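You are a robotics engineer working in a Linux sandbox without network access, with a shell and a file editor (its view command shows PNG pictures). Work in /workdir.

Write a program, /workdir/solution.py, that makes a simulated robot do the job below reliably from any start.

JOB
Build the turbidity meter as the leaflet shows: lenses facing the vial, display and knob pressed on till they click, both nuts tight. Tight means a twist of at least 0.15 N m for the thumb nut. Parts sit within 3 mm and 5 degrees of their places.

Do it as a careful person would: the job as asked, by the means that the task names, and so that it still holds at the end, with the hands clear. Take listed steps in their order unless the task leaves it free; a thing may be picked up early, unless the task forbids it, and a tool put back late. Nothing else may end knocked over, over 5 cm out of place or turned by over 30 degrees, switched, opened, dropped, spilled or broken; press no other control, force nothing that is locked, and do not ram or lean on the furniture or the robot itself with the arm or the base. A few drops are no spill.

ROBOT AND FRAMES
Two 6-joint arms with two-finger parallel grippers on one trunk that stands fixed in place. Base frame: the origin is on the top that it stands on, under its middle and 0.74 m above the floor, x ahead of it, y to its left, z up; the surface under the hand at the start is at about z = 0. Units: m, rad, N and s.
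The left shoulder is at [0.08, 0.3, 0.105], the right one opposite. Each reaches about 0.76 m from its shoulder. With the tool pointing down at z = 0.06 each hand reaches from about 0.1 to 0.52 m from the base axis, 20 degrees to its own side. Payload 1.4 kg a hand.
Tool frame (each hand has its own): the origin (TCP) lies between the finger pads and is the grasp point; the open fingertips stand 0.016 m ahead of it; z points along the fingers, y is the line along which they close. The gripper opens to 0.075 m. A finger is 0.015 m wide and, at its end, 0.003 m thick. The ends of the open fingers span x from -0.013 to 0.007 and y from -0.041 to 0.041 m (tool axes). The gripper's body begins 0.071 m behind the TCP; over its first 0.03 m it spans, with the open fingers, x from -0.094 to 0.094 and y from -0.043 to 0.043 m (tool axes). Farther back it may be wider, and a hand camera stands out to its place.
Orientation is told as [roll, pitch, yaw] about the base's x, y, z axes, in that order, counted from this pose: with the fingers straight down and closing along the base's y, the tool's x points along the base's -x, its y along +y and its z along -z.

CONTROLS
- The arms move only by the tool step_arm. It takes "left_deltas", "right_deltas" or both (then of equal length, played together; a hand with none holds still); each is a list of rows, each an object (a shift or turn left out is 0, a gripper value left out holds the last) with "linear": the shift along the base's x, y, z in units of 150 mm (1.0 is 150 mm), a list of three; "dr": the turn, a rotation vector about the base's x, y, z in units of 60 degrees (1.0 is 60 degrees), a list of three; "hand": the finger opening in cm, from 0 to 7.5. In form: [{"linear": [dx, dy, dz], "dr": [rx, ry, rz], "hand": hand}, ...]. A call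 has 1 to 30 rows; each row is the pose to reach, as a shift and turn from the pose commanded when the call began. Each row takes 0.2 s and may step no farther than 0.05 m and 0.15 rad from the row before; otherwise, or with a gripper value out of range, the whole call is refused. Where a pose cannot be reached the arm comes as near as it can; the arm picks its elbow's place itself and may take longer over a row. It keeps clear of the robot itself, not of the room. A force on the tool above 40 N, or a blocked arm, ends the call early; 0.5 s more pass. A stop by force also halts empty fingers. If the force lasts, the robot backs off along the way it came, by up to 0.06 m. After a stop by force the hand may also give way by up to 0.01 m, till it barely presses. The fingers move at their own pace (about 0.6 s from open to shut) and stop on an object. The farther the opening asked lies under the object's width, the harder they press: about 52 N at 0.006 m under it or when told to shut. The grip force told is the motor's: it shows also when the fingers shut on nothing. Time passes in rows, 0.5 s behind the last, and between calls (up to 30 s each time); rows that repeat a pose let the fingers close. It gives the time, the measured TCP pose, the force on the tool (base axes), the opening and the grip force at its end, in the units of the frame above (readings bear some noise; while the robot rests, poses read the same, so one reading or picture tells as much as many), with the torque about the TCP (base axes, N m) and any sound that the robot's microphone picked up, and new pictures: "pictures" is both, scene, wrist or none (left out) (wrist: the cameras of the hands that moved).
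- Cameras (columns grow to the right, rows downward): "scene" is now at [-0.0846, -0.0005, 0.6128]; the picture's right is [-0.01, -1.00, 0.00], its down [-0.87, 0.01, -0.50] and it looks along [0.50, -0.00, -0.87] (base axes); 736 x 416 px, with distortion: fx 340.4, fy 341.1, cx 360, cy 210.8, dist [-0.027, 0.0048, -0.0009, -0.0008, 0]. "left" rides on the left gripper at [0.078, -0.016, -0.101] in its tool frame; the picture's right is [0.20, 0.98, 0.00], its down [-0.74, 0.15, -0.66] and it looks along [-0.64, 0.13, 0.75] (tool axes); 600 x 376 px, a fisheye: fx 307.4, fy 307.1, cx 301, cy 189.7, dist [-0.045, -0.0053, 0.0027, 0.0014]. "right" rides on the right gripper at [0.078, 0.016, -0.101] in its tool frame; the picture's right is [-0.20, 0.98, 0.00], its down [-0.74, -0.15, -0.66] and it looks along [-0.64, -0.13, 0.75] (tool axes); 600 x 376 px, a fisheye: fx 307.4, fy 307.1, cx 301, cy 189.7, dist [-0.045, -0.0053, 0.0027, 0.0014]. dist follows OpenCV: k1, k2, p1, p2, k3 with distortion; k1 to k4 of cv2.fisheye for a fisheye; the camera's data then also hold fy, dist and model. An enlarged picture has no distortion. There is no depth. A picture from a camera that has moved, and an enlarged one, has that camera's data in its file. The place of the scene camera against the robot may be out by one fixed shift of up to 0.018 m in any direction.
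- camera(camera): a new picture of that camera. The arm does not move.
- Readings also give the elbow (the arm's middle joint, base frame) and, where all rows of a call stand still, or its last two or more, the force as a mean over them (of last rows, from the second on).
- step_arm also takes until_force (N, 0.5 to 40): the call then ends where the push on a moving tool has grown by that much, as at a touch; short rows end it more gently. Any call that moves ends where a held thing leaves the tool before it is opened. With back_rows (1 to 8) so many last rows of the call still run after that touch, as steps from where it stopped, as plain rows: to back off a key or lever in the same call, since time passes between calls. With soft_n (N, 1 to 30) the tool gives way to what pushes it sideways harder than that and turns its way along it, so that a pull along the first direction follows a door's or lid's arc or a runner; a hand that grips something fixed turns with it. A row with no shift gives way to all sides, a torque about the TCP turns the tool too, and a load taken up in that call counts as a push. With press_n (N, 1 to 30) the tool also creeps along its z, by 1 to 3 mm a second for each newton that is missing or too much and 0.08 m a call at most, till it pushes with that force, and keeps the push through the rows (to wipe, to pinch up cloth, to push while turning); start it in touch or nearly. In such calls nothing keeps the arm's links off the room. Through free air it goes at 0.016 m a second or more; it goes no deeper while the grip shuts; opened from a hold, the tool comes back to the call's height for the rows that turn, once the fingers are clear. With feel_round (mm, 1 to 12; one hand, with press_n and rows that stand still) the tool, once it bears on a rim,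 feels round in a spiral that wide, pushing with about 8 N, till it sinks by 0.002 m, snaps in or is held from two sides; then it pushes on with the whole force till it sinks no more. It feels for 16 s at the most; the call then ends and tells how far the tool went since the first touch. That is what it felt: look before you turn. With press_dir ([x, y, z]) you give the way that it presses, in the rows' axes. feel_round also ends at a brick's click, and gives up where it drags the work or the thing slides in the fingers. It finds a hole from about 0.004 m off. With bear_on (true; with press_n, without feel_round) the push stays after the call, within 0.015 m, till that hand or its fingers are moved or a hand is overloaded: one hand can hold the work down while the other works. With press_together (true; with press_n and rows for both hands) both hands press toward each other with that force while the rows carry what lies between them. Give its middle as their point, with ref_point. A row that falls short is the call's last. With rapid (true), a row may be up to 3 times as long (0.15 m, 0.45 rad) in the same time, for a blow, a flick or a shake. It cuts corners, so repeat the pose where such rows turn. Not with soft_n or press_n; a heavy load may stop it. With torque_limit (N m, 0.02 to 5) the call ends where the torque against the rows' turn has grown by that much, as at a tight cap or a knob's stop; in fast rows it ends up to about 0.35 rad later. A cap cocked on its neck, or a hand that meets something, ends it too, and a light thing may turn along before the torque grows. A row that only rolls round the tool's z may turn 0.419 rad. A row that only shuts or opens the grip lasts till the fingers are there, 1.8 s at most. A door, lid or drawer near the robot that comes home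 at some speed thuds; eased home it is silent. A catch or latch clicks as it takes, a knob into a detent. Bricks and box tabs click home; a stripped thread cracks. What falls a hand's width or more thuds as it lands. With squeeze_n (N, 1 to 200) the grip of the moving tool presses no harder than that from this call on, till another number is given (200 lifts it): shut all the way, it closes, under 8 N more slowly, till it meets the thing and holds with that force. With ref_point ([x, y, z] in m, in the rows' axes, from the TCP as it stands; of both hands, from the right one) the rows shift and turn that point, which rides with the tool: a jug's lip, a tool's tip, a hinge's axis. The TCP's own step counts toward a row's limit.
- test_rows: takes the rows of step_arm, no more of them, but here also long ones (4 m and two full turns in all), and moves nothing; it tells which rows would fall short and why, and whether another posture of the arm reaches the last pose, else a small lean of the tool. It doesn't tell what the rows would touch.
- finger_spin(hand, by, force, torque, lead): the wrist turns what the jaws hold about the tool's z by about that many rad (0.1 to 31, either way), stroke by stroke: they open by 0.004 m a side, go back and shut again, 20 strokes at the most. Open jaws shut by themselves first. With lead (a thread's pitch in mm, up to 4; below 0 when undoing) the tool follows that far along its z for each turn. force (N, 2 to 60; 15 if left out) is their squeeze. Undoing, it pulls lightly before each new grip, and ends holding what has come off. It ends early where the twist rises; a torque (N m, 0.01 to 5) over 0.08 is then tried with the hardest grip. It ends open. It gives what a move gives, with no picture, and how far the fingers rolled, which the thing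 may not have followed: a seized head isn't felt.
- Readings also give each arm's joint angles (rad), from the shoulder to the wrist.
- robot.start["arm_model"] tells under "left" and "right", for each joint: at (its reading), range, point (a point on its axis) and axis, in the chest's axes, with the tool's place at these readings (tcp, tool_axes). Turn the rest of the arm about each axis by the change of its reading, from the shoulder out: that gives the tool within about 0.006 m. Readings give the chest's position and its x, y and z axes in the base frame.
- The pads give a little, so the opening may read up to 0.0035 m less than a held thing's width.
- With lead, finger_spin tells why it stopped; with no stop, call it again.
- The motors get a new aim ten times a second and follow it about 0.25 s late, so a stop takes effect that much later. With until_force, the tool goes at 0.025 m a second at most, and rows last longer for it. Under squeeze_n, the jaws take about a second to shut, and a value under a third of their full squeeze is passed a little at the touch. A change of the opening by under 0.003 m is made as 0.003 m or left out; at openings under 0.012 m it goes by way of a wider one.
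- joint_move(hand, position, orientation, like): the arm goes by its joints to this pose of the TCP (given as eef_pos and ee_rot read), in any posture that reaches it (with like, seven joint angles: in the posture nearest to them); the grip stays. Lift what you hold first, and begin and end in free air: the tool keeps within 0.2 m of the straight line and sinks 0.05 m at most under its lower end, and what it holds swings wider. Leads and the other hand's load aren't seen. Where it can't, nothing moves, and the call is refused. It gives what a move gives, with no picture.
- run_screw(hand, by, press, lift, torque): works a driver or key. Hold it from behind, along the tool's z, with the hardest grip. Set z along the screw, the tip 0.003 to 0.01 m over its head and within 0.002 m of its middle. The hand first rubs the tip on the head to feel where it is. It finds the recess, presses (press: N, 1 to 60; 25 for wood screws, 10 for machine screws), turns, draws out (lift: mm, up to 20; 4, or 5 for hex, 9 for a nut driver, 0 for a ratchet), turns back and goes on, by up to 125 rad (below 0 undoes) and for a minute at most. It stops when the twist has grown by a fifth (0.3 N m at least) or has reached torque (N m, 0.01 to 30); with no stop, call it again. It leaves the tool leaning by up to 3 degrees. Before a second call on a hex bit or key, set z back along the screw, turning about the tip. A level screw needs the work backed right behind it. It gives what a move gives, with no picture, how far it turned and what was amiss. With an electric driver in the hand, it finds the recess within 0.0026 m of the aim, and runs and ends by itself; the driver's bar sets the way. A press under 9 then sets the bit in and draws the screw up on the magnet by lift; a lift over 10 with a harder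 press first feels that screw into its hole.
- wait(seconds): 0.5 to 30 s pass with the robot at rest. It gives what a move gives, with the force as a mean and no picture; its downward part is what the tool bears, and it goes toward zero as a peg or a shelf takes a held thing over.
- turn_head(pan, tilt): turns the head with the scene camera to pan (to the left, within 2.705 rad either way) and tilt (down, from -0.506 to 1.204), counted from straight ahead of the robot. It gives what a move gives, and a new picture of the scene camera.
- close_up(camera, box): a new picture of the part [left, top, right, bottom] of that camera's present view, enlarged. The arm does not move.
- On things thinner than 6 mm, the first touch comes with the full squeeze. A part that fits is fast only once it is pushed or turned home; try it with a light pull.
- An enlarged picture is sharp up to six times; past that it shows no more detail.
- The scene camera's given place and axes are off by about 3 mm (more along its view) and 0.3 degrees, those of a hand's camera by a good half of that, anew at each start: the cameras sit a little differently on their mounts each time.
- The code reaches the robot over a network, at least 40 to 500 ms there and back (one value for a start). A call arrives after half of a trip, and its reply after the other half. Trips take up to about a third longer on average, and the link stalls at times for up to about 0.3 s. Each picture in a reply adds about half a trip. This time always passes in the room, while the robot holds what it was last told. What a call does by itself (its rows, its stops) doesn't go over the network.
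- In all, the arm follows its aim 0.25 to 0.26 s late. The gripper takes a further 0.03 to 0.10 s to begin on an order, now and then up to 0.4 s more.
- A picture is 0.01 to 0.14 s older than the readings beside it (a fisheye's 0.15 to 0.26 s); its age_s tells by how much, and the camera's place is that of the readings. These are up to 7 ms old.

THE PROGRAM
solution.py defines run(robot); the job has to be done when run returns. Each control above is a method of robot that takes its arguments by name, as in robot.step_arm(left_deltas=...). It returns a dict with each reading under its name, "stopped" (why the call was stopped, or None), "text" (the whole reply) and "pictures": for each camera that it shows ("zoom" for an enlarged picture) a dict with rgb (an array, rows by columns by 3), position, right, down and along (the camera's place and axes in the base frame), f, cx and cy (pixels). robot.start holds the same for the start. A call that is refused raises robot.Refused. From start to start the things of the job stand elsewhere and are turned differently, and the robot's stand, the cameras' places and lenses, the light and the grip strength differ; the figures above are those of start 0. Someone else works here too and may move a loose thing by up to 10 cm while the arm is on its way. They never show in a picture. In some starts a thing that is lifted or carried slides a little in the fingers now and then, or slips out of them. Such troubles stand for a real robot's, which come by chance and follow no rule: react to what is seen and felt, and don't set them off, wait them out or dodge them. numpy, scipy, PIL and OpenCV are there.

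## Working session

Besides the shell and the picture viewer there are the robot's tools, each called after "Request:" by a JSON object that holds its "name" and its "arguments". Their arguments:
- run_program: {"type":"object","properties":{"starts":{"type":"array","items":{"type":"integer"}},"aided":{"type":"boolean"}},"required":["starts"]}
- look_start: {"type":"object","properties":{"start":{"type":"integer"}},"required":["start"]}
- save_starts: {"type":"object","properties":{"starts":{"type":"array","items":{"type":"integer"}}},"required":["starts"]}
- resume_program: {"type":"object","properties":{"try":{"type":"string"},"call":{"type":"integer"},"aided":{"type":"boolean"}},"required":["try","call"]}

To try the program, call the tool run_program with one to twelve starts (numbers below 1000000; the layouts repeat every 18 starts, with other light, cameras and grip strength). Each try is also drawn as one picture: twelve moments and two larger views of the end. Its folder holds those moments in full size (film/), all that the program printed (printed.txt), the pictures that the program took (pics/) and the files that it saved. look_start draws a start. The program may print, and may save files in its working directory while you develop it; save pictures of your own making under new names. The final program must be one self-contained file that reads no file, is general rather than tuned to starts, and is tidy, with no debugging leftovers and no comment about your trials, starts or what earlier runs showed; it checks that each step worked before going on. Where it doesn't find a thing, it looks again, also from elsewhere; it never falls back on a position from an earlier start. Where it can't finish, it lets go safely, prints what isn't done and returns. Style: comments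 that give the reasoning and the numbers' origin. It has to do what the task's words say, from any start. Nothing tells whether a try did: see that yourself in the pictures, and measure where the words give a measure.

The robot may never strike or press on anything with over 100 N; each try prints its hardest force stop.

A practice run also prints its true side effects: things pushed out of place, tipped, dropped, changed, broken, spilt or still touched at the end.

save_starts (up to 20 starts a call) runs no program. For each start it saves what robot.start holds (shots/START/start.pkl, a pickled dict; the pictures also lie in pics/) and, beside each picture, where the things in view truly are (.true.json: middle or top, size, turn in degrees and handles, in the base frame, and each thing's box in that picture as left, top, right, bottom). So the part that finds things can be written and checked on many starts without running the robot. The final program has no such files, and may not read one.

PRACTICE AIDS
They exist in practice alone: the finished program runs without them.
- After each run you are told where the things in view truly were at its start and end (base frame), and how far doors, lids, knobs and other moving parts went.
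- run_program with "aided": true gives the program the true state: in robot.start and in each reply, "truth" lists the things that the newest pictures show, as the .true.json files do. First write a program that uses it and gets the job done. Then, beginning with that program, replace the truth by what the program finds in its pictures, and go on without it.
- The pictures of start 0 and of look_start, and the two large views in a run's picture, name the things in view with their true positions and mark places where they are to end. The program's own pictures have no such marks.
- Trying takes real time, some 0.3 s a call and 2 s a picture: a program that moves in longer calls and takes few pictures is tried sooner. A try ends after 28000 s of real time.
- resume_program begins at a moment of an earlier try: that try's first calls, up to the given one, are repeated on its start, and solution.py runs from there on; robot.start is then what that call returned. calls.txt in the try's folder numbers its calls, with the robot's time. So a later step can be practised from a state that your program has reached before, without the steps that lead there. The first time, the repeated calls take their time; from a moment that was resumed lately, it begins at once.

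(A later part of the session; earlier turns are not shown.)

```bash
cd /workdir; cat src/h_handling.py src/i_building.py dev/tail.py dev/ck.py dev/e6.py
```

```text
# ----------------------------------------------------------------------------
# Picking up and setting down.
# ----------------------------------------------------------------------------

def apart(A, B):
    """How far two tool poses lie apart; a turn counts as it shows 30 mm from the grasp point."""
    miss = difference(A, B)
    return norm(miss[:3]) + 30 * norm(miss[3:])


class Handler(Planner):
    def travel(self, arm, goal, opening=None):
        self.give_way(arm)
        width = max(arm.opening, opening or 0)
        path = route(arm, goal, self.obstacles(), width, 0 if arm.held else 95)
        if opening and opening > arm.opening + 3 and arm.tool[2, 3] < 92:
            # The fingers open only over the tallest part, the 64 mm of a stud.
            rise = next(i for i, T in enumerate(path) if T[2, 3] > min(90, path[0][2, 3] + 60) or i > 4)
            follow(arm, path[:rise + 1])
            path = path[rise + 1:]
        follow(arm, path, opening)

    def come_to(self, arm, T, within):
        """Settle at a pose till the readings agree with it."""
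        for _ in range(3):
            if arm.go(T):
                raise Trouble(f'the {arm.side} hand was stopped')
            if apart(arm.tool, T) < within:
                break

    def close_look(self, arm, thing):
        return arm.photo(apply(inverse(arm.tool) @ thing.T, outline_of(thing.shape, 8, 60)))

    def pick(self, move):
        arm, thing, grasp = move.arm, move.thing, move.grasp
        lift = lift_for(thing.T, grasp, thing.kind)
        self.travel(arm, raised(thing.T @ grasp.T, lift + 18), grasp.opening)
        thing.loosen(1.5, 2)
        self.look_round(arm)
        for _ in range(3):
            self.come_to(arm, raised(thing.T @ grasp.T, lift), 1.2)
            if not self.observe(arm, [self.close_look(arm, thing)], thing):
                raise Trouble(f'the {thing.kind} is not where it was')
            if apart(arm.tool, raised(thing.T @ grasp.T, lift)) < 2:
                break
        arm.go(thing.T @ grasp.T, stride=8)
        if apart(arm.tool, thing.T @ grasp.T) > 2.5:
            arm.go(thing.T @ grasp.T)
        arm.set_fingers(0, squeeze_n=30 if thing.kind == 'vial' else 200)
        arm.held, arm.grip = thing, inverse(arm.tool) @ thing.T
        arm.grip[1, 3] = inverse(grasp.T)[1, 3]  # the fingers have centred it
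        arm.go(raised(arm.tool, 10))
        self.check_grip(arm, arm.photo(apply(arm.grip, outline_of(thing.shape, 8, 60))))

    def check_grip(self, arm, picture):
        if not self.measure_grip(arm, [picture]):
            raise Trouble(f'the {arm.held.kind} is not in the hand')

    def let_go(self, arm, width):
        arm.set_fingers(min(75, width + 6))
        arm.held = None

    def set_down(self, move):
        arm, thing = move.arm, move.thing
        self.travel(arm, raised(move.spot, 12) @ inverse(arm.grip))
        self.look_round(arm)
        self.check_grip(arm, arm.photo(apply(arm.grip, outline_of(thing.shape, 8, 60))))
        self.come_to(arm, raised(move.spot, 5) @ inverse(arm.grip), 1.5)
        arm.go(raised(move.spot, -2) @ inverse(arm.grip), stride=4, bearing=True)
        T = arm.tool @ arm.grip
        self.let_go(arm, move.grasp.width)
        thing.put(upright(*T[:2, 3], 0, yaw_of(T)))
        arm.go(raised(arm.tool, lift_for(thing.T, move.grasp, thing.kind)))
        if not self.observe(arm, [self.close_look(arm, thing)], thing):
            raise Trouble(f'the {thing.kind} does not stand where it was put')


# ----------------------------------------------------------------------------
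# Building a part in.
# ----------------------------------------------------------------------------

class Search:
    """Where a seat's mouth may lie round its measured place, given the dips that missed it."""

    def __init__(self):
        ticks = np.arange(-3, 3.01, 0.2)
        self.places = np.stack(np.meshgrid(ticks, ticks), -1)
        square = dot(self.places, self.places)
        self.chance = np.exp(-square / (2 * 0.6 ** 2)) + 0.04 * np.exp(-square / (2 * 1.6 ** 2))

    def missed(self, at):
        """The seats have about half a millimetre of play to each side."""
        self.chance *= 1 - 0.8 * (np.abs(self.places - at).max(-1) < 0.5)

    def best(self):
        return self.places.reshape(-1, 2)[cv2.GaussianBlur(self.chance, (0, 0), 2).argmax()]


class Builder(Handler):
    def aim(self, move, height, aside=(0, 0), yaw=0.0):
        """The tool's pose with the held part that far over its seat."""
        return (self.chassis.T @ changed(move.seat, np.r_[aside, height, 0, 0, yaw])
                @ inverse(move.arm.grip))

    def offset(self, move):
        """How the held part lies from its seat, in the chassis' axes."""
        return difference(inverse(self.chassis.T) @ move.arm.tool @ move.arm.grip, move.seat)

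    def sight(self, move):
        """Measure the chassis, the very feature that takes the part, and the part in the fingers."""
        arm, thing, seat = move.arm, move.thing, SEATS[move.thing.kind]
        carrier = self.first(seat.carrier)
        mouth = outline_of(thing.shape, 6, 60) * [1, 1, 0] + [0, 0, seat.depth]
        points = np.vstack([apply(arm.grip, outline_of(thing.shape, 3, 60)),
                            apply(inverse(arm.tool) @ self.chassis.T @ move.seat, mouth)])
        pictures = [arm.photo(), arm.photo(points)]
        if not self.observe(arm, pictures, self.chassis, 0.4):
            raise Trouble('the chassis is not where it was')
        on_pin = thing.kind in ('nut', 'knob')
        guide, place = (PIN, raised(move.seat, seat.depth)) if on_pin else (carrier.shape, carrier.seat)
        if place is not None:
            C = inverse(arm.tool) @ self.chassis.T
            fit = locate(pictures[1:], guide, C @ place, spread([0.6, 0.6, 0.3], [0.1, 0.1, 0.5], C),
                         self.scene(arm, [carrier]))
            if fit.quality > SURE and fit.count > 30:
                found = changed(place, difference(inverse(C) @ fit.T, place) * [1, 1, 0, 0, 0, not on_pin])
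                move.seat = found @ inverse(place) @ move.seat
                if not on_pin:
                    carrier.seat = found
        self.check_grip(arm, pictures[1])

    def dip(self, move, aside, yaw, beyond):
        """Lower the part at one spot, aiming `beyond` mm under the mouth; returns where it stops.
        It always comes from the same side, so that the joints' friction errs alike each time."""
        depth = SEATS[move.thing.kind].depth
        move.arm.go(self.aim(move, depth + 7, aside + 1.5, yaw), self.aim(move, depth + 4, aside, yaw),
                    self.aim(move, depth - beyond, aside, yaw), stride=5, bearing=True)
        return self.offset(move)

    def enter(self, move):
        """Dip the part at its seat till it goes in.

        The arm lags by up to 4 mm and then gives 0.7 N per mm, so 9 mm make a light touch. The
        display's pins take 6 N even when they fit.
        """
        arm, kind = move.arm, move.thing.kind
        depth, search, bias = SEATS[kind].depth, Search(), np.zeros(6)
        # A first touch beside a shallow seat tells how high its mouth is.
        beside = SEATS[kind].free == depth
        for count in range(30):
            if count % 8 == 7:
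                arm.go(self.aim(move, depth + 7), stride=5, bearing=True)
                self.sight(move)
            wanted = np.r_[(0, -3.0) if beside else search.best(), 0, 0, 0, 0]
            at = self.dip(move, (wanted - bias)[:2], -bias[5], 20 if kind == 'display' and not beside else 9)
            say('  DIP', count, dv(at), 'want', wanted[:2], 'depth', depth, 'F', arm.reading('wrist_force'))
            if at[2] < depth - (4.2 if beside else 2.8):
                return
            bias += (at - wanted) * (0.6 if count else 0.9)
            if beside:
                # Pictures tell least well how far along the line of sight the part is.
                ray = unit(arm.grip[:3, 3] - arm.lens.eye)
                arm.grip[:3, 3] += ray * np.clip(depth - at[2], -3, 3) / (arm.tool[2, :3] @ ray)
            else:
                search.missed(at[:2])
            beside = False
        raise Trouble(f'the {kind} does not go in')

    def approach(self, move):
        """Bring the held part over the mouth of its seat."""
        arm, seat = move.arm, SEATS[move.thing.kind]
        self.chassis.loosen(1, 0.5)
        if move.thing.kind == 'cover':
            # It would hide the chassis, so it first hovers beside it, away from the camera's side.
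            side = -np.sign((inverse(self.chassis.T) @ self.aim(move, 0) @ arm.lens.T)[1, 3])
            self.travel(arm, self.aim(move, seat.free + 10, (0, 65 * side)))
            self.sight(move)
            self.come_to(arm, self.aim(move, seat.free + 7, (0, 55 * side)), 1.5)
        else:
            self.travel(arm, self.aim(move, seat.free + 16))
            self.sight(move)
            self.come_to(arm, self.aim(move, seat.free + 9), 1.5)
        self.sight(move)
        if seat.free > seat.depth:
            self.come_to(arm, self.aim(move, seat.free + 6), 1)
            arm.go(self.aim(move, seat.depth + 5), stride=6, bearing=True)

    def press(self, move):
        """Push harder step by step, up to about 30 N, till the catch is heard."""
        for beyond in (12, 20, 28, 36, 44):
            stopped = move.arm.go(self.aim(move, -beyond), stride=4, bearing=True)
            say('  PUSH', beyond, dv(self.offset(move)), move.arm.reading('wrist_force'))
            heard = 'heard' in self.link.last['text']
            if heard or stopped:
                break
        move.arm.go(self.aim(move, -2), stride=8, bearing=True)
        return heard


# ---- development only ----
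import pickle, time as _time, traceback
np.set_printoptions(precision=2, suppress=True, linewidth=200)
KIND={'meter chassis':'chassis','optics block':'block','lamp card':'lamp','beam sensor card':'beam','scatter sensor card':'scatter','main board':'board','battery pack':'battery','display module':'display','meter cover':'cover','thumb nut':'nut','reading knob':'knob','measuring vial':'vial','light hood':'hood'}
_F=open('log.txt','w'); _N=[0]; _LINK=[None]
def say(*a): print(*a,file=_F,flush=True)
def dv(d): return np.r_[d[:3],d[3:]/DEG]
_call=Link.call
def _logged(self,name,**k):
    _LINK[0]=self; before=self.last; r=_call(self,name,**k); _N[0]+=1
    if 'left_eef_pos' in r and name!='turn_head':
        hs=[h for h in SIDES if h+'_deltas' in k or k.get('hand')==h]
        for h in hs:
            n=len(k.get(h+'_deltas',[])); o={a:b for a,b in k.items() if 'deltas' not in a and a!='hand'}
            say(f"#{_N[0]} t={r['t']:.0f} {name[:4]} {h[0]} n={n}",(1000*np.array(r[h+'_eef_pos'])).round(1),'F',np.array(r[h+'_wrist_force']),'Tz',r[h+'_ft_torque'][2],'w',round(1000*r[h+'_gripper_width'],1),r[h+'_grasp_force'],o or '',r['stopped'] or '')
        extra=[l for l in r['text'].split('\n') if not l.startswith(('t:','left_','right_','chest','head pan','left joints','right joints'))]
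        if extra: say('      TEXT',' | '.join(extra)[:600])
        keys={a for a in set(r)-set(before)-{'stopped','text','pictures','truth'} if 'allow' not in a and 'mean force' not in a}
        if keys: say('      KEYS',{a:r[a] for a in keys})
    return r
Link.call=_logged
SAVE={'vial','knob','nut','pin','hood','battery','cover'}
def _name(shape): return next((n for n,s in {**SHAPES,'pin':PIN,'leaflet':LEAFLET,'f1':FINGERS[1],'f-1':FINGERS[-1]}.items() if s is shape),'group')
def _plain(shape): return [(_plain(s),T) for s,T in shape.members] if isinstance(shape,Group) else _name(shape)
_locate=locate; _K=[0]
def locate(pictures,shape,prior,covariance,others=(),*a,**k):
    t=_time.process_time(); f=_locate(pictures,shape,prior,covariance,others,*a,**k); _K[0]+=1
    name=_name(shape)
    if name in SAVE:
        pickle.dump(dict(pics=[{**p.__dict__,'pyramid':{},'rgb':cv2.imencode('.png',p.rgb)[1]} for p in pictures],shape=_plain(shape),prior=prior,cov=covariance,others=[(_plain(s),T) for s,T in others],a=a,k=k,T=f.T),open(f'fit{_K[0]:03d}.pkl','wb'))
    say(f'   fit{_K[0]} {name} q={f.quality:.2f} n={f.count}','d',dv(difference(f.T,prior)),'sd',dv(np.sqrt(np.diag(f.covariance))),f'{_time.process_time()-t:.1f}s')
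    if pictures[0].model is None or f.quality<0.5:
        pic=pictures[0]; im=(255*(pic.rgb/255.)**0.75).astype(np.uint8)
        e=Edges(pic,shape,f.T,others,pic.pixel_size(f.T[:3,3]),most=500)
        if len(e.points):
            e.trace(level_for(pic,f.T[:3,3],0.12),5); g,w,J=e.match(f.T,2*np.maximum(np.hypot(0.12,e.vague)/pic.pixel_size(f.T[:3,3]),0.5*e.scale))
            for p,ww in zip(e.pixels,w): cv2.circle(im,tuple((p*16).astype(int)),18,(0,255,0) if ww>0.4 else (255,0,0),-1,cv2.LINE_AA,4)
        cv2.imwrite(f'fit{_K[0]:03d}.jpg',im[::-1,::-1,::-1],[cv2.IMWRITE_JPEG_QUALITY,88])
    return f
def truth_things(reply):
    return [(KIND[t['name']],t) for t in reply.get('truth',[]) if t['name'] in KIND]
def truth_survey(b):
    for arm in b.arms: b.park(arm)
    seen={}
    for pan in (0,0.6,-0.6):
        for k,t in truth_things(b.link.call('turn_head',pan=pan,tilt=1.0)): seen[k,round(t['centre'][0],2),round(t['centre'][1],2)]=t
    for (k,_,_),t in seen.items(): b.things.append(Thing(b.belief,k,upright(1000*t['centre'][0],1000*t['centre'][1],0,t['yaw']*DEG)))
    b.link.call('turn_head',pan=0,tilt=1.0)
    say('things',[t.kind for t in b.things])
def tell_truth(b,kinds=None):
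    T=truth_things(b.link.call('camera',camera='scene')); c=[t for k,t in T if k=='chassis']
    C=upright(1000*c[0]['centre'][0],1000*c[0]['centre'][1],0,c[0]['yaw']*DEG) if c else b.chassis.T
    for k,t in T:
        if kinds is None or k in kinds:
            p=apply(inverse(C),1000*np.array(t['centre']))
            say('   TRUTH',k,t['centre'],'in chassis',p.round(1),'foot',round(p[2]-500*t['size'][2],1),'yaw',round(wrap(t['yaw']*DEG-yaw_of(C))/DEG,1),'tilt',t.get('tilt'))
import os
def checkpoint(b,step):
    b.link.call('wait',seconds=0.5)
    pickle.dump(dict(step=step,x=b.belief.x,P=b.belief.P,things=[(t.kind,t.index,t.rest,t.seat) for t in b.things],
      arms=[(a.lens.__dict__,a.index) for a in b.arms],n=_N[0],clutter=[T for _,T in b.clutter]),open(f'ck{step:02d}.pkl','wb')); say('CHECKPOINT',step,'call',_N[0])
def restore(robot,cls):
    d=pickle.load(open(open('/workdir/dev/resume.txt').read().strip(),'rb'))
    b=cls.__new__(cls); b.link=Link(robot); b.belief=Belief(); b.belief.x,b.belief.P=d['x'],d['P']; b.arms=[]; b.things=[]; b.clutter=[(LEAFLET,T) for T in d['clutter']]
    for side,(lens,index) in zip(SIDES,d['arms']):
        a=Arm.__new__(Arm); a.link,a.belief,a.side,a.index=b.link,b.belief,side,index; a.held=a.grip=a.aim=None
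        a.lens=Picture.__new__(Picture); a.lens.__dict__.update(lens); b.arms.append(a)
    for kind,index,rest,seat in d['things']:
        t=Thing.__new__(Thing); t.belief,t.kind,t.shape,t.index,t.rest,t.seat=b.belief,kind,SHAPES[kind],index,rest,seat; b.things.append(t)
    for t in b.things: t.chassis=b.first('chassis')
    _N[0]=d['n']; return b,d['step']
def truth_refind(b,thing):
    for arm in b.arms: b.park(arm)
    c=[upright(1000*t['centre'][0],1000*t['centre'][1],0,t['yaw']*DEG) for k,t in truth_things(b.link.call('camera',camera='scene')) if k==thing.kind]
    c=[T for T in c if all(norm(T[:2,3]-o.T[:2,3])>8 for o in b.things if o is not thing and o.kind==thing.kind)]
    say('REFIND',thing.kind,thing.T[:2,3],c[0][:2,3]); thing.put(c[0])
def screw(b,move):
    arm=move.arm; thing=move.thing
    b.let_go(arm,26); thing.chassis,thing.seat=b.chassis,raised(move.seat,6)
    grasp=grasps_of('nut')[0]
    at=lambda yaw,dz=0: upright(*(b.chassis.T@move.seat)[:2,3],54+dz,yaw)@grasp.T
    now=yaw_of(arm.tool@inverse(grasp.T))
    def end(sign):
        y=now
        while leeway(arm.joints_at(at(y+sign*0.1)))>0.02 and abs(y-now)<4 and clearance(apply(at(y+sign*0.1),BODY_POINTS),FIXTURES,50)>35 and room(at(y+sign*0.1),34,b.obstacles(thing))>1: y+=sign*0.1
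        return y
    hi,lo=end(1),end(-1); say('RANGE',hi-now,lo-now)
    def turn(a,c,step,dz=0,**k):
        ys=np.linspace(a,c,int(abs(c-a)/step)+2)[1:]; path=[forward(arm.side,arm.joints_at(at(y,dz))) for y in ys]
        path=straight(arm.origin,path[0],20)+path[1:]
        for i in range(0,len(path),30):
            st=arm.play(path[i:i+30],**k)
            if st: return st
    cur=lambda: now+wrap(yaw_of(arm.tool@inverse(grasp.T))-now) if 0 else (hi+lo)/2+wrap(yaw_of(arm.tool@inverse(grasp.T))-(hi+lo)/2)
    total=0
    for n in range(22):
        turn(cur(),hi,0.14); b.come_to(arm,at(hi),1.2)
        if n%4==0:
            b.chassis.loosen(0.5,0.3); b.observe(arm,[arm.photo()],b.chassis)
        arm.set_fingers(0,squeeze_n=12); y0=cur()
        st=turn(hi,lo,0.14,torque_limit=0.12); total+=y0-cur()
        say('STROKE',n,round(total/6.283,2),dv(difference(arm.tool,at(cur()))),'T',arm.reading('ft_torque'),st); tell_truth(b,['nut','chassis'])
        if st: 
            arm.set_fingers(32); y=min(cur()+1.0,hi); turn(cur(),y,0.14); b.come_to(arm,at(y),1.2); arm.set_fingers(0,squeeze_n=200)
            for i in range(1,16):
                arm.play([forward(arm.side,arm.joints_at(at(y-0.025*i,-8)))]*4,bearing=True)
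                say('TWIST',i,round((y-cur())/DEG,1),arm.reading('ft_torque'),arm.reading('mean force'))
                if i%3==0: tell_truth(b,['nut','chassis'])
                if abs(arm.reading('ft_torque')[2])>LIMIT: break
            tight=abs(arm.reading('ft_torque')[2])>0.2
            arm.go(at(cur(),0),bearing=True); arm.set_fingers(32); arm.aim=None
            if tight: break
        else: arm.set_fingers(32)
    thing.seat=move.seat
LIMIT=0.8
def fit_in(b,move):
    arm,thing=move.arm,move.thing; k=thing.kind
    off=lambda tag: say('  OVER',tag,dv(b.offset(move)))
    b.approach(move); off('above'); b.enter(move)
    if k=='nut':
        arm.go(b.aim(move,2),stride=5,bearing=True); off('down'); screw(b,move)
    else:
        arm.go(b.aim(move,-4),stride=5,bearing=True); off('down')
        if k in('display','knob'): b.press(move); off('eased')
        b.let_go(arm,move.grasp.width)
    arm.held=None; thing.chassis,thing.seat=b.chassis,move.seat
    arm.go(raised(arm.tool,lift_for(thing.T,move.grasp,k)+8)); b.chassis.loosen(1.5,1)
    b.observe(arm,[arm.photo()],b.chassis); C=inverse(arm.tool)@b.chassis.T
    f=locate([b.close_look(arm,thing)],thing.shape,C@thing.seat,spread([1,1,3],[2,2,2],C),b.scene(arm,[thing]),reach=4)
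    say('   SEATED',k,dv(difference(inverse(C)@f.T,thing.seat)),round(f.quality,2)); tell_truth(b,[k])
def run(robot):
    if robot.start['t']>1: b,first=restore(robot,Builder)
    else:
        b=Builder(robot); truth_survey(b); first=0
        L=pickle.load(open('/workdir/dev/leaflets.pkl','rb')); b.clutter=[(LEAFLET,L[int(os.getcwd().split('start')[-1])%18])]
    for step in range(first,13):
        k=STEPS[step]; checkpoint(b,step)
        try:
            for attempt in range(5):
                move=min((m for m in map(b.plan,[t for t in b.loose if t.kind==k]) if m),key=lambda m:m.cost)
                say('=====',k,move.arm.side,'width',move.grasp.width,'pitch',move.grasp.pitch,'cost',round(move.cost,1),'spot' if move.seat is None else '')
                try: b.pick(move)
                except Trouble as e:
                    if 'where it was' not in str(e): raise
                    truth_refind(b,move.thing); continue
                if move.seat is None: b.set_down(move); continue
                fit_in(b,move); break
        except Exception:
            say(traceback.format_exc()); break
    for arm in b.arms: b.park(arm)
    tell_truth(b)
```

```bash
cd /workdir; for s in 3 7; do echo "== $s"; awk '/===== cover/{f=1} f' runs/013_start$s/log.txt | grep -vE "TRUTH|^  File|^    " | cut -c1-200 | tail -32; done
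```

```text
== 3
===== cover right width 60 pitch 0 cost 0.0 
#278 t=390 step l n=30 [293.9 436.5 195.3] F [-0.1  0.2 -0.8] Tz 0.01 w 36.1 0.2  
#279 t=394 step l n=18 [ 28.7 545.7 198.8] F [0.5 1.1 0.6] Tz -0.03 w 36.1 0.1  
#280 t=401 step r n=30 [ 321.1 -262.1  171.6] F [-1.5  0.1 -1.3] Tz -0.09 w 72.4 0.1  
#281 t=402 step r n=4 [ 324.8 -262.1   78. ] F [1.9 0.2 0.1] Tz 0.01 w 72.4 0.0  
   fit136 cover q=0.80 n=260 d [ 1.39 -0.05 -0.49  0.1   0.08  0.35] sd [0.27 0.2  0.42 0.3  0.19 0.1 ] 0.2s
   fit137 nut q=0.00 n=0 d [0. 0. 0. 0. 0. 0.] sd [1.33 1.48 0.98 0.31 0.23 3.01] 0.0s
#283 t=404 step r n=3 [ 322.1 -264.4   60.7] F [0.3 0.2 0.5] Tz 0.01 w 72.4 0.1  
   fit138 cover q=0.73 n=253 d [ 0.32 -0.33 -0.42  0.14  0.19 -0.01] sd [0.18 0.16 0.28 0.25 0.1  0.06] 0.1s
#285 t=406 step r n=5 [ 321.3 -264.1   31.8] F [0.6 0.2 0.3] Tz 0.0 w 72.4 0.1  
#286 t=407 step r n=1 [ 321.3 -264.4   31.2] F [1.  0.5 1.7] Tz 0.02 w 59.4 54.5 {'squeeze_n': 200} 
#287 t=408 step r n=2 [ 319.6 -264.2   38.2] F [-0.1  0.3 -1.8] Tz 0.0 w 59.4 54.8  
   fit139 cover q=0.64 n=251 d [ 0.11 -0.07 -0.27  0.13  0.16  0.09] sd [0.17 0.19 0.21 0.3  0.1  0.08] 0.1s
   fit140 cover q=0.64 n=251 d [ 0.16 -0.07 -0.34  0.15  0.16  0.09] sd [0.2  0.21 0.24 0.33 0.11 0.08] 0.1s
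#289 t=413 step r n=17 [243.4  41.6 110.1] F [ 0.7  0.7 -0.1] Tz 0.0 w 59.4 54.8  
   fit141 group q=0.62 n=433 d [ 1.25  0.72 -1.33 -0.09 -0.43 -0.03] sd [0.22 0.19 0.42 0.21 0.19 0.11] 0.3s
   fit142 cover q=0.45 n=253 d [ 0.16 -0.1  -0.02  0.11  0.08  0.04] sd [0.18 0.2  0.22 0.31 0.12 0.09] 0.1s
   fit143 cover q=0.45 n=253 d [ 0.18 -0.12 -0.04  0.14  0.09  0.04] sd [0.2  0.22 0.25 0.35 0.13 0.09] 0.2s
Traceback (most recent call last):
<run_path>.Trouble: the cover is not in the hand

#292 t=420 step r n=30 [ 291.7 -491.   190.9] F [-0.2 -0.1 -2.1] Tz 0.01 w 59.4 55.0  
#293 t=424 step r n=16 [  28.4 -545.1  201.6] F [-0.2  0.1 -0.1] Tz 0.01 w 59.4 54.8  
== 7
===== cover left width 60 pitch 0 cost 0.2 
#270 t=324 step l n=1 [300.1 174.7  93.6] F [-0.5 -0.9  0. ] Tz -0.01 w 36.0 0.1  
#271 t=330 step l n=29 [405.4 164.   78.8] F [-1.  -0.6  0.5] Tz 0.02 w 72.0 0.0  
   fit134 cover q=0.71 n=260 d [ 0.09 -0.43  0.83 -0.02  0.06  0.13] sd [0.31 0.19 0.44 0.27 0.18 0.11] 0.1s
   fit135 group q=0.57 n=240 d [-1.6   0.26  0.46 -0.13 -0.08  0.27] sd [0.29 0.27 0.49 0.23 0.19 0.21] 0.2s
   fit136 nut q=0.88 n=108 d [ 0.43 -0.01  0.81 -0.18  0.05  0.07] sd [0.57 0.45 0.49 0.21 0.21 3.01] 0.0s
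   fit137 knob q=0.97 n=28 d [ 0.18 -0.46  0.23  0.02  0.06 -0.01] sd [0.61 0.17 0.42 0.19 0.21 3.01] 0.0s
   fit138 nut q=0.74 n=107 d [-0.45 -0.2   0.39 -0.07  0.01 -0.03] sd [0.52 0.55 0.46 0.18 0.21 3.01] 0.0s
#273 t=332 step l n=3 [400.4 163.2  54.4] F [-0.1  0.2 -0.3] Tz 0.0 w 72.0 0.1  
#274 t=333 step l n=2 [400.6 163.5  54.6] F [-0.9  1.3 -0.5] Tz 0.02 w 72.0 0.0  
#275 t=334 step l n=2 [402.2 164.1  56. ] F [-1.   0.7  0. ] Tz -0.05 w 72.0 0.1  
   fit139 cover q=0.70 n=258 d [ 0.49 -0.02 -1.77 -0.12  0.05 -0.16] sd [0.2  0.14 0.28 0.21 0.1  0.06] 0.1s
#277 t=335 step l n=2 [402.5 165.3  57.1] F [-0.7  0.1 -1.1] Tz -0.05 w 72.0 0.0  
#278 t=336 step l n=2 [402.  163.2  57. ] F [0.4 0.  0.6] Tz 0.01 w 72.0 0.0  
#279 t=337 step l n=2 [401.5 163.2  57.5] F [-1.9  0.  -0.6] Tz -0.01 w 72.0 0.0  
   fit140 cover q=0.71 n=260 d [ 0.05  0.09 -0.63 -0.07  0.01 -0.07] sd [0.19 0.14 0.27 0.21 0.1  0.06] 0.1s
#281 t=339 step l n=5 [402.  163.1  33.2] F [-1.1 -0.2 -0.2] Tz 0.04 w 72.0 0.0  
#282 t=340 step l n=2 [401.5 164.   28.7] F [-0.8  1.   0.4] Tz -0.01 w 72.0 0.1  
#283 t=342 step l n=1 [402.1 163.6  28.7] F [-0.2 -0.1  1.3] Tz 0.02 w 59.2 57.7 {'squeeze_n': 200} 
#284 t=343 step l n=2 [399.1 164.5  33. ] F [-4.   2.5 -0.9] Tz -0.02 w 59.2 58.3  
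   fit141 cover q=0.60 n=254 d [ 0.39  0.21 -0.3  -0.02  0.16 -0.13] sd [0.18 0.18 0.21 0.29 0.1  0.07] 0.0s
   fit142 cover q=0.59 n=257 d [ 0.56  0.13 -0.48  0.11  0.18 -0.13] sd [0.21 0.21 0.25 0.34 0.11 0.07] 0.1s
#286 t=345 step l n=8 [362.2 185.7 103.3] F [ 0.5 -1.4 -1. ] Tz -0.02 w 59.2 58.1  
   fit143 group q=0.60 n=372 d [-0.52 -0.02 -0.62  0.02 -0.38  0.21] sd [0.22 0.2  0.4  0.21 0.18 0.12] 0.3s
   fit144 cover q=0.40 n=256 d [ 0.13  0.03 -0.14 -0.14  0.01  0.02] sd [0.19 0.19 0.22 0.31 0.11 0.09] 0.1s
   fit145 cover q=0.40 n=257 d [ 0.1   0.06 -0.12 -0.21  0.02  0.02] sd [0.21 0.21 0.25 0.34 0.11 0.09] 0.2s
Traceback (most recent call last):
<run_path>.Trouble: the cover is not in the hand

#289 t=353 step l n=30 [110.3 552.5 200.2] F [ 0.6 -0.5 -2.5] Tz -0.01 w 59.2 57.7  
#290 t=355 step l n=6 [ 27.8 543.4 200.7] F [ 0.4  0.5 -0.3] Tz 0.0 w 59.2 58.1  
```

```bash
cd /workdir; for s in 12 8; do echo "== $s"; awk '/===== nut/{f=1} f' runs/013_start$s/log.txt | grep -E "=====|OVER|DIP|PUSH|SEATED|STROKE|TWIST|RANGE|Trouble|TEXT|TRUTH nut" | grep -vE "TRUTH nut.*foot -?0.0" | sed 's/TRUTH nut \[[^]]*\] in chassis/N/' | cut -c1-130 | head -120; done
```

```text
== 12
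===== nut right width 24 pitch 0 cost 0.1 
  OVER above [-0.79 -0.09 18.98  0.04 -0.33 -0.09]
  DIP 0 [ 0.18 -3.96  8.04 -0.1  -0.23  0.02] want [ 0. -3.] depth 13 F [0.6, 2.3, 3.6]
  OVER down [ 1.59 -0.71  7.87  0.52 -0.66  0.15]
RANGE 0.0 0.0
STROKE 0 -0.0 [ 1.21  0.82  1.42  0.06  0.11 -0.  ] T [-0.03, -0.01, 0.05] None
   N [-115.   147.1   12. ] foot 3.0 yaw -57.0 tilt 90
STROKE 1 -0.0 [-0.09  0.73  0.96 -0.02 -0.04 -0.  ] T [0.04, -0.05, 0.0] None
   N [-148.9  200.3   12. ] foot 3.0 yaw 123.0 tilt 90
STROKE 2 -0.0 [-0.    0.24  1.2   0.27  0.04 -0.  ] T [0.04, -0.04, -0.02] None
   N [-148.9  200.3   12. ] foot 3.0 yaw 123.0 tilt 90
STROKE 3 -0.0 [-1.09  0.81 -1.03 -0.19  0.09 -0.  ] T [0.04, 0.05, 0.05] None
   N [-148.9  200.3   12. ] foot 3.0 yaw 123.0 tilt 90
STROKE 4 -0.0 [-0.67 -0.48  2.19  0.35 -0.13 -0.  ] T [0.05, -0.03, 0.03] None
   N [-148.9  200.3   12. ] foot 3.0 yaw 123.0 tilt 90
STROKE 5 -0.0 [-1.05  0.32 -1.3  -0.1   0.15  0.  ] T [0.04, 0.04, -0.01] None
   N [-148.9  200.3   12. ] foot 3.0 yaw 123.0 tilt 90
STROKE 6 -0.0 [-0.32 -0.39  1.73  0.13 -0.03  0.  ] T [0.05, 0.0, -0.01] None
   N [-148.9  200.3   12. ] foot 3.0 yaw 123.0 tilt 90
STROKE 7 -0.0 [ 0.33  0.28 -1.51 -0.13  0.11 -0.  ] T [-0.06, -0.02, -0.03] None
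   N [-148.9  200.3   12. ] foot 3.0 yaw 123.0 tilt 90
STROKE 8 -0.0 [-0.29  0.1  -0.04 -0.02  0.06  0.  ] T [0.01, -0.01, 0.0] None
   N [-148.9  200.3   12. ] foot 3.0 yaw 123.0 tilt 90
STROKE 9 -0.0 [-0.57 -0.25  0.76  0.04  0.16  0.  ] T [0.02, -0.02, 0.0] None
   N [-148.9  200.3   12. ] foot 3.0 yaw 123.0 tilt 90
STROKE 10 -0.0 [-0.44 -0.42 -0.13 -0.14 -0.08 -0.  ] T [-0.01, 0.0, -0.02] None
   N [-148.7  201.3   12. ] foot 3.0 yaw 123.0 tilt 90
STROKE 11 -0.0 [-0.12 -0.15  0.22 -0.16  0.12 -0.  ] T [0.0, 0.01, 0.01] None
   N [-148.7  201.3   12. ] foot 3.0 yaw 123.0 tilt 90
STROKE 12 -0.0 [ 0.23  1.24  0.4   0.19 -0.25 -0.  ] T [-0.04, -0.01, 0.03] None
   N [-148.7  201.3   12. ] foot 3.0 yaw 123.0 tilt 90
STROKE 13 -0.0 [-0.68 -0.56 -0.26 -0.04  0.12 -0.  ] T [0.0, -0.01, -0.03] None
   N [-148.7  201.3   12. ] foot 3.0 yaw 123.0 tilt 90
STROKE 14 -0.0 [ 0.28  0.2   0.91  0.05  0.1  -0.  ] T [-0.05, -0.03, -0.03] None
   N [-148.7  201.3   12. ] foot 3.0 yaw 123.0 tilt 90
STROKE 15 -0.0 [ 0.1  -0.58 -0.77 -0.1   0.11 -0.  ] T [0.01, -0.03, 0.0] None
   N [-148.7  201.3   12. ] foot 3.0 yaw 123.0 tilt 90
STROKE 16 -0.0 [ 0.53  1.58 -0.22  0.12 -0.15  0.  ] T [-0.03, 0.0, -0.03] None
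   N [-148.7  201.3   12. ] foot 3.0 yaw 123.0 tilt 90
STROKE 17 -0.0 [-0.95 -0.21  0.79  0.15 -0.09 -0.  ] T [0.02, -0.01, 0.01] None
   N [-148.7  201.3   12. ] foot 3.0 yaw 123.0 tilt 90
STROKE 18 -0.0 [ 0.14 -0.12 -0.46 -0.08  0.    0.  ] T [0.01, 0.03, -0.02] None
   N [-148.7  201.3   12. ] foot 3.0 yaw 123.0 tilt 90
STROKE 19 -0.0 [-0.17 -0.37 -0.77 -0.22  0.01 -0.  ] T [0.0, -0.02, -0.03] None
   N [-148.7  201.3   12. ] foot 3.0 yaw 123.0 tilt 90
STROKE 20 -0.0 [ 0.2   0.14  0.14 -0.08 -0.02 -0.  ] T [0.05, -0.01, 0.0] None
   N [-148.7  201.3   12. ] foot 3.0 yaw 123.0 tilt 90
STROKE 21 -0.0 [-0.38 -0.48 -0.04 -0.15  0.16 -0.  ] T [-0.01, -0.01, 0.0] None
   N [-148.7  201.3   12. ] foot 3.0 yaw 123.0 tilt 90
   SEATED nut [-2.15  0.01 -2.26  0.26 -0.82  0.  ] 0.09
   N [-148.7  201.3   12. ] foot 3.0 yaw 123.0 tilt 90
===== nut right width 24 pitch 10 cost 4.9 spot
===== nut left width 24 pitch 0 cost 0.0 
  OVER above [-0.45 -1.3  21.83  0.26  0.38 -0.11]
  DIP 0 [-0.2  -1.06  6.28 -0.22 -0.14 -0.22] want [ 0. -3.] depth 13 F [0.7, -0.3, -2.4]
  OVER down [ 0.48 -0.83  6.32 -0.58 -0.46 -0.11]
RANGE 2.2 -1.9000000000000012
STROKE 0 0.65 [-0.09 -0.98 -0.14  0.12  0.02  0.  ] T [0.0, 0.09, 0.03] None
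   N [-148.7  201.3   12. ] foot 3.0 yaw 123.0 tilt 90
   N [91.1  0.4 65. ] foot 56.0 yaw 62.0 tilt 0
STROKE 1 1.31 [ 0.7  -0.6  -0.64  0.41 -0.29 -0.  ] T [-0.14, -0.03, 0.06] None
   N [-148.7  201.3   12. ] foot 3.0 yaw 123.0 tilt 90
   N [91.1  0.4 65. ] foot 56.0 yaw -173.0 tilt 0
   N [-148.7  201.3   12. ] foot 3.0 yaw 123.0 tilt 90
   N [91.1  0.4 65. ] foot 56.0 yaw -172.0 tilt 0
== 8
===== nut right width 24 pitch 0 cost 0.0 
  OVER above [-0.93  0.46 21.93  0.38  0.32  0.03]
  DIP 0 [ 0.36 -3.94 12.21 -0.19 -0.13 -0.42] want [ 0. -3.] depth 13 F [1.9, 1.5, 8.0]
  DIP 1 [ 0.36 -0.48  6.31  0.17 -0.3  -0.2 ] want [0. 0.] depth 13 F [1.2, 2.2, 2.1]
  OVER down [ 0.1  -0.45  5.98 -0.05 -0.23 -0.6 ]
RANGE 2.1000000000000014 -2.0
STROKE 0 0.65 [ 0.37  0.25 -0.04  0.45  0.31  0.  ] T [-0.03, -0.07, 0.03] None
   N [-90.8   1.   65. ] foot 56.0 yaw 66.0 tilt 0
STROKE 1 1.3 [-0.28  0.89  0.52  0.32  0.27 -0.  ] T [-0.04, -0.04, 0.02] None
   N [-90.8   1.   65. ] foot 56.0 yaw -162.0 tilt 0
STROKE 2 1.96 [ 0.11  0.4  -0.29  0.4   0.34  0.  ] T [-0.07, 0.1, 0.06] None
   N [-90.8   1.   64. ] foot 55.0 yaw -39.0 tilt 0
STROKE 3 2.61 [-0.46  0.25 -0.33 -0.11  0.13 -0.  ] T [0.02, 0.05, 0.08] None
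   N [-90.8   1.   63. ] foot 54.0 yaw 83.0 tilt 0
STROKE 4 3.27 [ 0.47 -0.43 -0.46  0.44  0.28  0.  ] T [-0.05, 0.1, 0.04] None
   N [-91.4  -0.3  63. ] foot 54.0 yaw -154.0 tilt 0
STROKE 5 3.92 [-0.07  1.13 -0.09  0.42  0.34  0.  ] T [0.01, -0.08, 0.07] None
   N [-91.4  -0.3  62. ] foot 53.0 yaw -28.0 tilt 0
STROKE 6 4.57 [-0.37  0.51 -0.15  0.15  0.26 -0.  ] T [0.01, -0.04, 0.05] None
   N [-91.4  -0.3  61. ] foot 52.0 yaw 107.0 tilt 0
STROKE 7 5.23 [-0.54  1.37 -0.25  0.33  0.   -0.  ] T [-0.04, 0.19, 0.08] None
   N [-91.7   0.7  61. ] foot 52.0 yaw -130.0 tilt 0
STROKE 8 5.88 [-0.33  0.57 -0.58  0.22  0.35 -0.  ] T [-0.05, 0.1, 0.08] None
   N [-91.7   0.7  60. ] foot 51.0 yaw -9.0 tilt 0
      TEXT stopped in row 15 (right hand): the torque grew by the amount asked; the commanded pose is now the measured one
STROKE 9 6.13 [ 0.09 -0.4   0.61  0.13  0.06 -0.  ] T [-0.03, -0.05, -0.04] stopped in row 15 (right hand): the torque grew by the
   N [-91.7   0.7  60. ] foot 51.0 yaw -74.0 tilt 0
TWIST 1 0.1 [-0.24, 0.41, 0.09] [1.45, 1.2, 6.32]
TWIST 2 0.9 [-0.23, 0.37, 0.13] [1.12, 0.92, 5.11]
TWIST 3 2.3 [-0.2, 0.25, 0.12] [-0.07, -0.3, 3.27]
   N [-90.4   0.1  60. ] foot 51.0 yaw -76.0 tilt 0
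TWIST 4 3.5 [-0.19, 0.42, 0.16] [0.94, -0.36, 3.74]
TWIST 5 4.7 [-0.13, 0.25, 0.18] [0.16, -0.59, 3.1]
TWIST 6 6.0 [-0.2, 0.26, 0.18] [0.7, -0.52, 3.17]
   N [-90.4   0.1  60. ] foot 51.0 yaw -80.0 tilt 0
TWIST 7 7.5 [-0.21, 0.36, 0.17] [0.98, 0.75, 4.53]
TWIST 8 8.7 [-0.12, 0.23, 0.23] [0.53, -0.29, 3.2]
TWIST 9 9.7 [-0.22, 0.39, 0.27] [0.75, -0.06, 4.12]
   N [-90.4   0.1  60. ] foot 51.0 yaw -83.0 tilt 0
TWIST 10 11.1 [-0.2, 0.4, 0.25] [0.77, -0.89, 3.42]
TWIST 11 12.4 [-0.18, 0.41, 0.26] [0.44, -0.76, 3.33]
TWIST 12 13.9 [-0.18, 0.36, 0.22] [0.34, -0.78, 3.81]
   N [-90.4   0.1  60. ] foot 51.0 yaw -87.0 tilt 0
TWIST 13 15.6 [-0.14, 0.2, 0.27] [-0.7, -1.62, 2.79]
TWIST 14 16.6 [-0.13, 0.36, 0.34] [1.13, -1.22, 3.04]
TWIST 15 18.0 [-0.12, 0.26, 0.3] [-0.06, -1.53, 2.24]
   N [-90.8  -0.6  60. ] foot 51.0 yaw -90.0 tilt 0
   SEATED nut [-0.17  0.14  0.2   0.55  0.3  -0.02] 0.74
   N [-90.8  -0.6  60. ] foot 51.0 yaw -90.0 tilt 0
===== nut right width 24 pitch 0 cost 0.0 
  OVER above [ 0.73  0.25 21.42  0.31  0.34  0.02]
  DIP 0 [ 0.33 -1.44  7.05 -0.79  0.11  0.45] want [ 0. -3.] depth 13 F [-1.1, -0.2, -0.7]
  OVER down [-0.04 -0.95  5.4  -0.95  0.22  0.45]
RANGE 0.0 0.0
STROKE 0 0.0 [ 0.33  0.25  0.62  0.33 -0.03  0.  ] T [0.0, -0.13, -0.07] None
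   N [-90.8   1.   60. ] foot 51.0 yaw -91.0 tilt 0
   N [91.7 -0.7 66. ] foot 57.0 yaw 40.0 tilt 0
STROKE 1 -0.0 [-0.12 -0.41 -0.61 -0.32  0.24 -0.  ] T [0.03, -0.07, 0.0] None
   N [-90.8   1.   60. ] foot 51.0 yaw -91.0 tilt 0
   N [91.7 -0.7 66. ] foot 57.0 yaw 40.0 tilt 0
STROKE 2 -0.0 [-0.68  1.3   0.91  0.07 -0.02  0.  ] T [-0.03, 0.08, 0.0] None
   N [-90.8   1.   60. ] foot 51.0 yaw -91.0 tilt 0
   N [91.7 -0.7 66. ] foot 57.0 yaw 40.0 tilt 0
STROKE 3 -0.0 [0.38 0.77 0.22 0.09 0.08 0.  ] T [0.0, 0.02, 0.04] None
   N [-90.8   1.   60. ] foot 51.0 yaw -91.0 tilt 0
   N [91.7 -0.7 66. ] foot 57.0 yaw 40.0 tilt 0
STROKE 4 -0.0 [-0.07 -0.06 -0.23  0.   -0.09 -0.  ] T [0.02, 0.06, -0.03] None
   N [-90.8   1.   60. ] foot 51.0 yaw -91.0 tilt 0
   N [91.7 -0.7 66. ] foot 57.0 yaw 40.0 tilt 0
STROKE 5 -0.0 [ 0.16 -0.12 -0.17  0.11 -0.04  0.  ] T [0.0, -0.02, -0.03] None
   N [-90.8   1.   60. ] foot 51.0 yaw -91.0 tilt 0
   N [91.7 -0.7 66. ] foot 57.0 yaw 40.0 tilt 0
STROKE 6 -0.0 [-0.26 -0.15 -0.02 -0.29 -0.04  0.  ] T [0.0, 0.04, 0.02] None
   N [-90.8   1.   60. ] foot 51.0 yaw -91.0 tilt 0
   N [91.7 -0.7 66. ] foot 57.0 yaw 40.0 tilt 0
STROKE 7 -0.0 [ 0.06  0.38  0.78 -0.05  0.08 -0.  ] T [0.02, 0.0, 0.05] None
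   N [-90.8   1.   60. ] foot 51.0 yaw -91.0 tilt 0
   N [91.7 -0.7 66. ] foot 57.0 yaw 40.0 tilt 0
STROKE 8 -0.0 [ 0.5  -0.59 -0.44 -0.11 -0.04 -0.  ] T [0.0, -0.04, -0.01] None
   N [-90.8   1.   60. ] foot 51.0 yaw -91.0 tilt 0
   N [91.7 -0.7 66. ] foot 57.0 yaw 40.0 tilt 0
STROKE 9 -0.0 [ 0.15  0.11  0.14 -0.01 -0.02 -0.  ] T [0.0, 0.04, 0.01] None
   N [-90.8   1.   60. ] foot 51.0 yaw -91.0 tilt 0
   N [91.7 -0.7 66. ] foot 57.0 yaw 40.0 tilt 0
STROKE 10 -0.0 [-0.33 -0.    0.28 -0.17 -0.25 -0.  ] T [0.09, 0.04, 0.04] None
   N [-91.7   0.7  60. ] foot 51.0 yaw -91.0 tilt 0
   N [90.8 -1.  66. ] foot 57.0 yaw 40.0 tilt 0
STROKE 11 -0.0 [-0.26  0.1   0.38 -0.12 -0.24 -0.  ] T [-0.03, 0.01, 0.01] None
   N [-91.7   0.7  60. ] foot 51.0 yaw -91.0 tilt 0
   N [90.8 -1.  66. ] foot 57.0 yaw 40.0 tilt 0
STROKE 12 -0.0 [-0.27 -0.21 -0.76  0.05 -0.08  0.  ] T [0.02, -0.01, 0.02] None
   N [-91.7   0.7  60. ] foot 51.0 yaw -91.0 tilt 0
   N [90.8 -1.  66. ] foot 57.0 yaw 40.0 tilt 0
STROKE 13 -0.0 [ 0.5  -0.41 -0.19 -0.16 -0.14 -0.  ] T [0.0, -0.02, 0.01] None
   N [-91.7   0.7  60. ] foot 51.0 yaw -91.0 tilt 0
   N [90.8 -1.  66. ] foot 57.0 yaw 41.0 tilt 0
STROKE 14 -0.0 [-0.07  0.05 -0.58  0.06 -0.01 -0.  ] T [0.01, -0.04, 0.03] None
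   N [-91.7   0.7  60. ] foot 51.0 yaw -91.0 tilt 0
   N [90.8 -1.  66. ] foot 57.0 yaw 41.0 tilt 0
STROKE 15 -0.0 [-0.35 -0.65 -0.97 -0.4   0.18  0.  ] T [0.06, -0.02, 0.01] None
   N [-91.7   0.7  60. ] foot 51.0 yaw -91.0 tilt 0
   N [90.8 -1.  66. ] foot 57.0 yaw 41.0 tilt 0
STROKE 16 -0.0 [-0.04 -0.82  0.06 -0.03 -0.11  0.  ] T [0.01, 0.05, 0.03] None
   N [-91.7   0.7  60. ] foot 51.0 yaw -91.0 tilt 0
   N [90.8 -1.  66. ] foot 57.0 yaw 41.0 tilt 0
STROKE 17 -0.0 [-0.27 -0.4  -0.25 -0.1   0.12 -0.  ] T [-0.03, -0.03, 0.02] None
   N [-91.7   0.7  60. ] foot 51.0 yaw -91.0 tilt 0
   N [90.8 -1.  66. ] foot 57.0 yaw 41.0 tilt 0
STROKE 18 -0.0 [-0.11  0.23  0.72  0.17 -0.01  0.  ] T [-0.01, -0.01, 0.03] None
   N [-91.7   0.7  60. ] foot 51.0 yaw -91.0 tilt 0
   N [90.8 -1.  66. ] foot 57.0 yaw 41.0 tilt 0
STROKE 19 -0.0 [ 0.65 -0.85  0.21 -0.23  0.13 -0.  ] T [0.01, -0.06, 0.03] None
   N [-91.7   0.7  60. ] foot 51.0 yaw -91.0 tilt 0
   N [90.8 -1.  66. ] foot 57.0 yaw 40.0 tilt 0
STROKE 20 -0.0 [ 1.03 -0.58 -0.3   0.06 -0.07  0.  ] T [0.03, -0.08, -0.04] None
   N [-91.7   0.7  60. ] foot 51.0 yaw -91.0 tilt 0
   N [90.8 -1.  66. ] foot 57.0 yaw 41.0 tilt 0
STROKE 21 0.0 [ 0.67  0.69  0.46  0.09 -0.05  0.  ] T [-0.02, -0.03, 0.02] None
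   N [-91.7   0.7  60. ] foot 51.0 yaw -91.0 tilt 0
   N [90.8 -1.  66. ] foot 57.0 yaw 40.0 tilt 0
```

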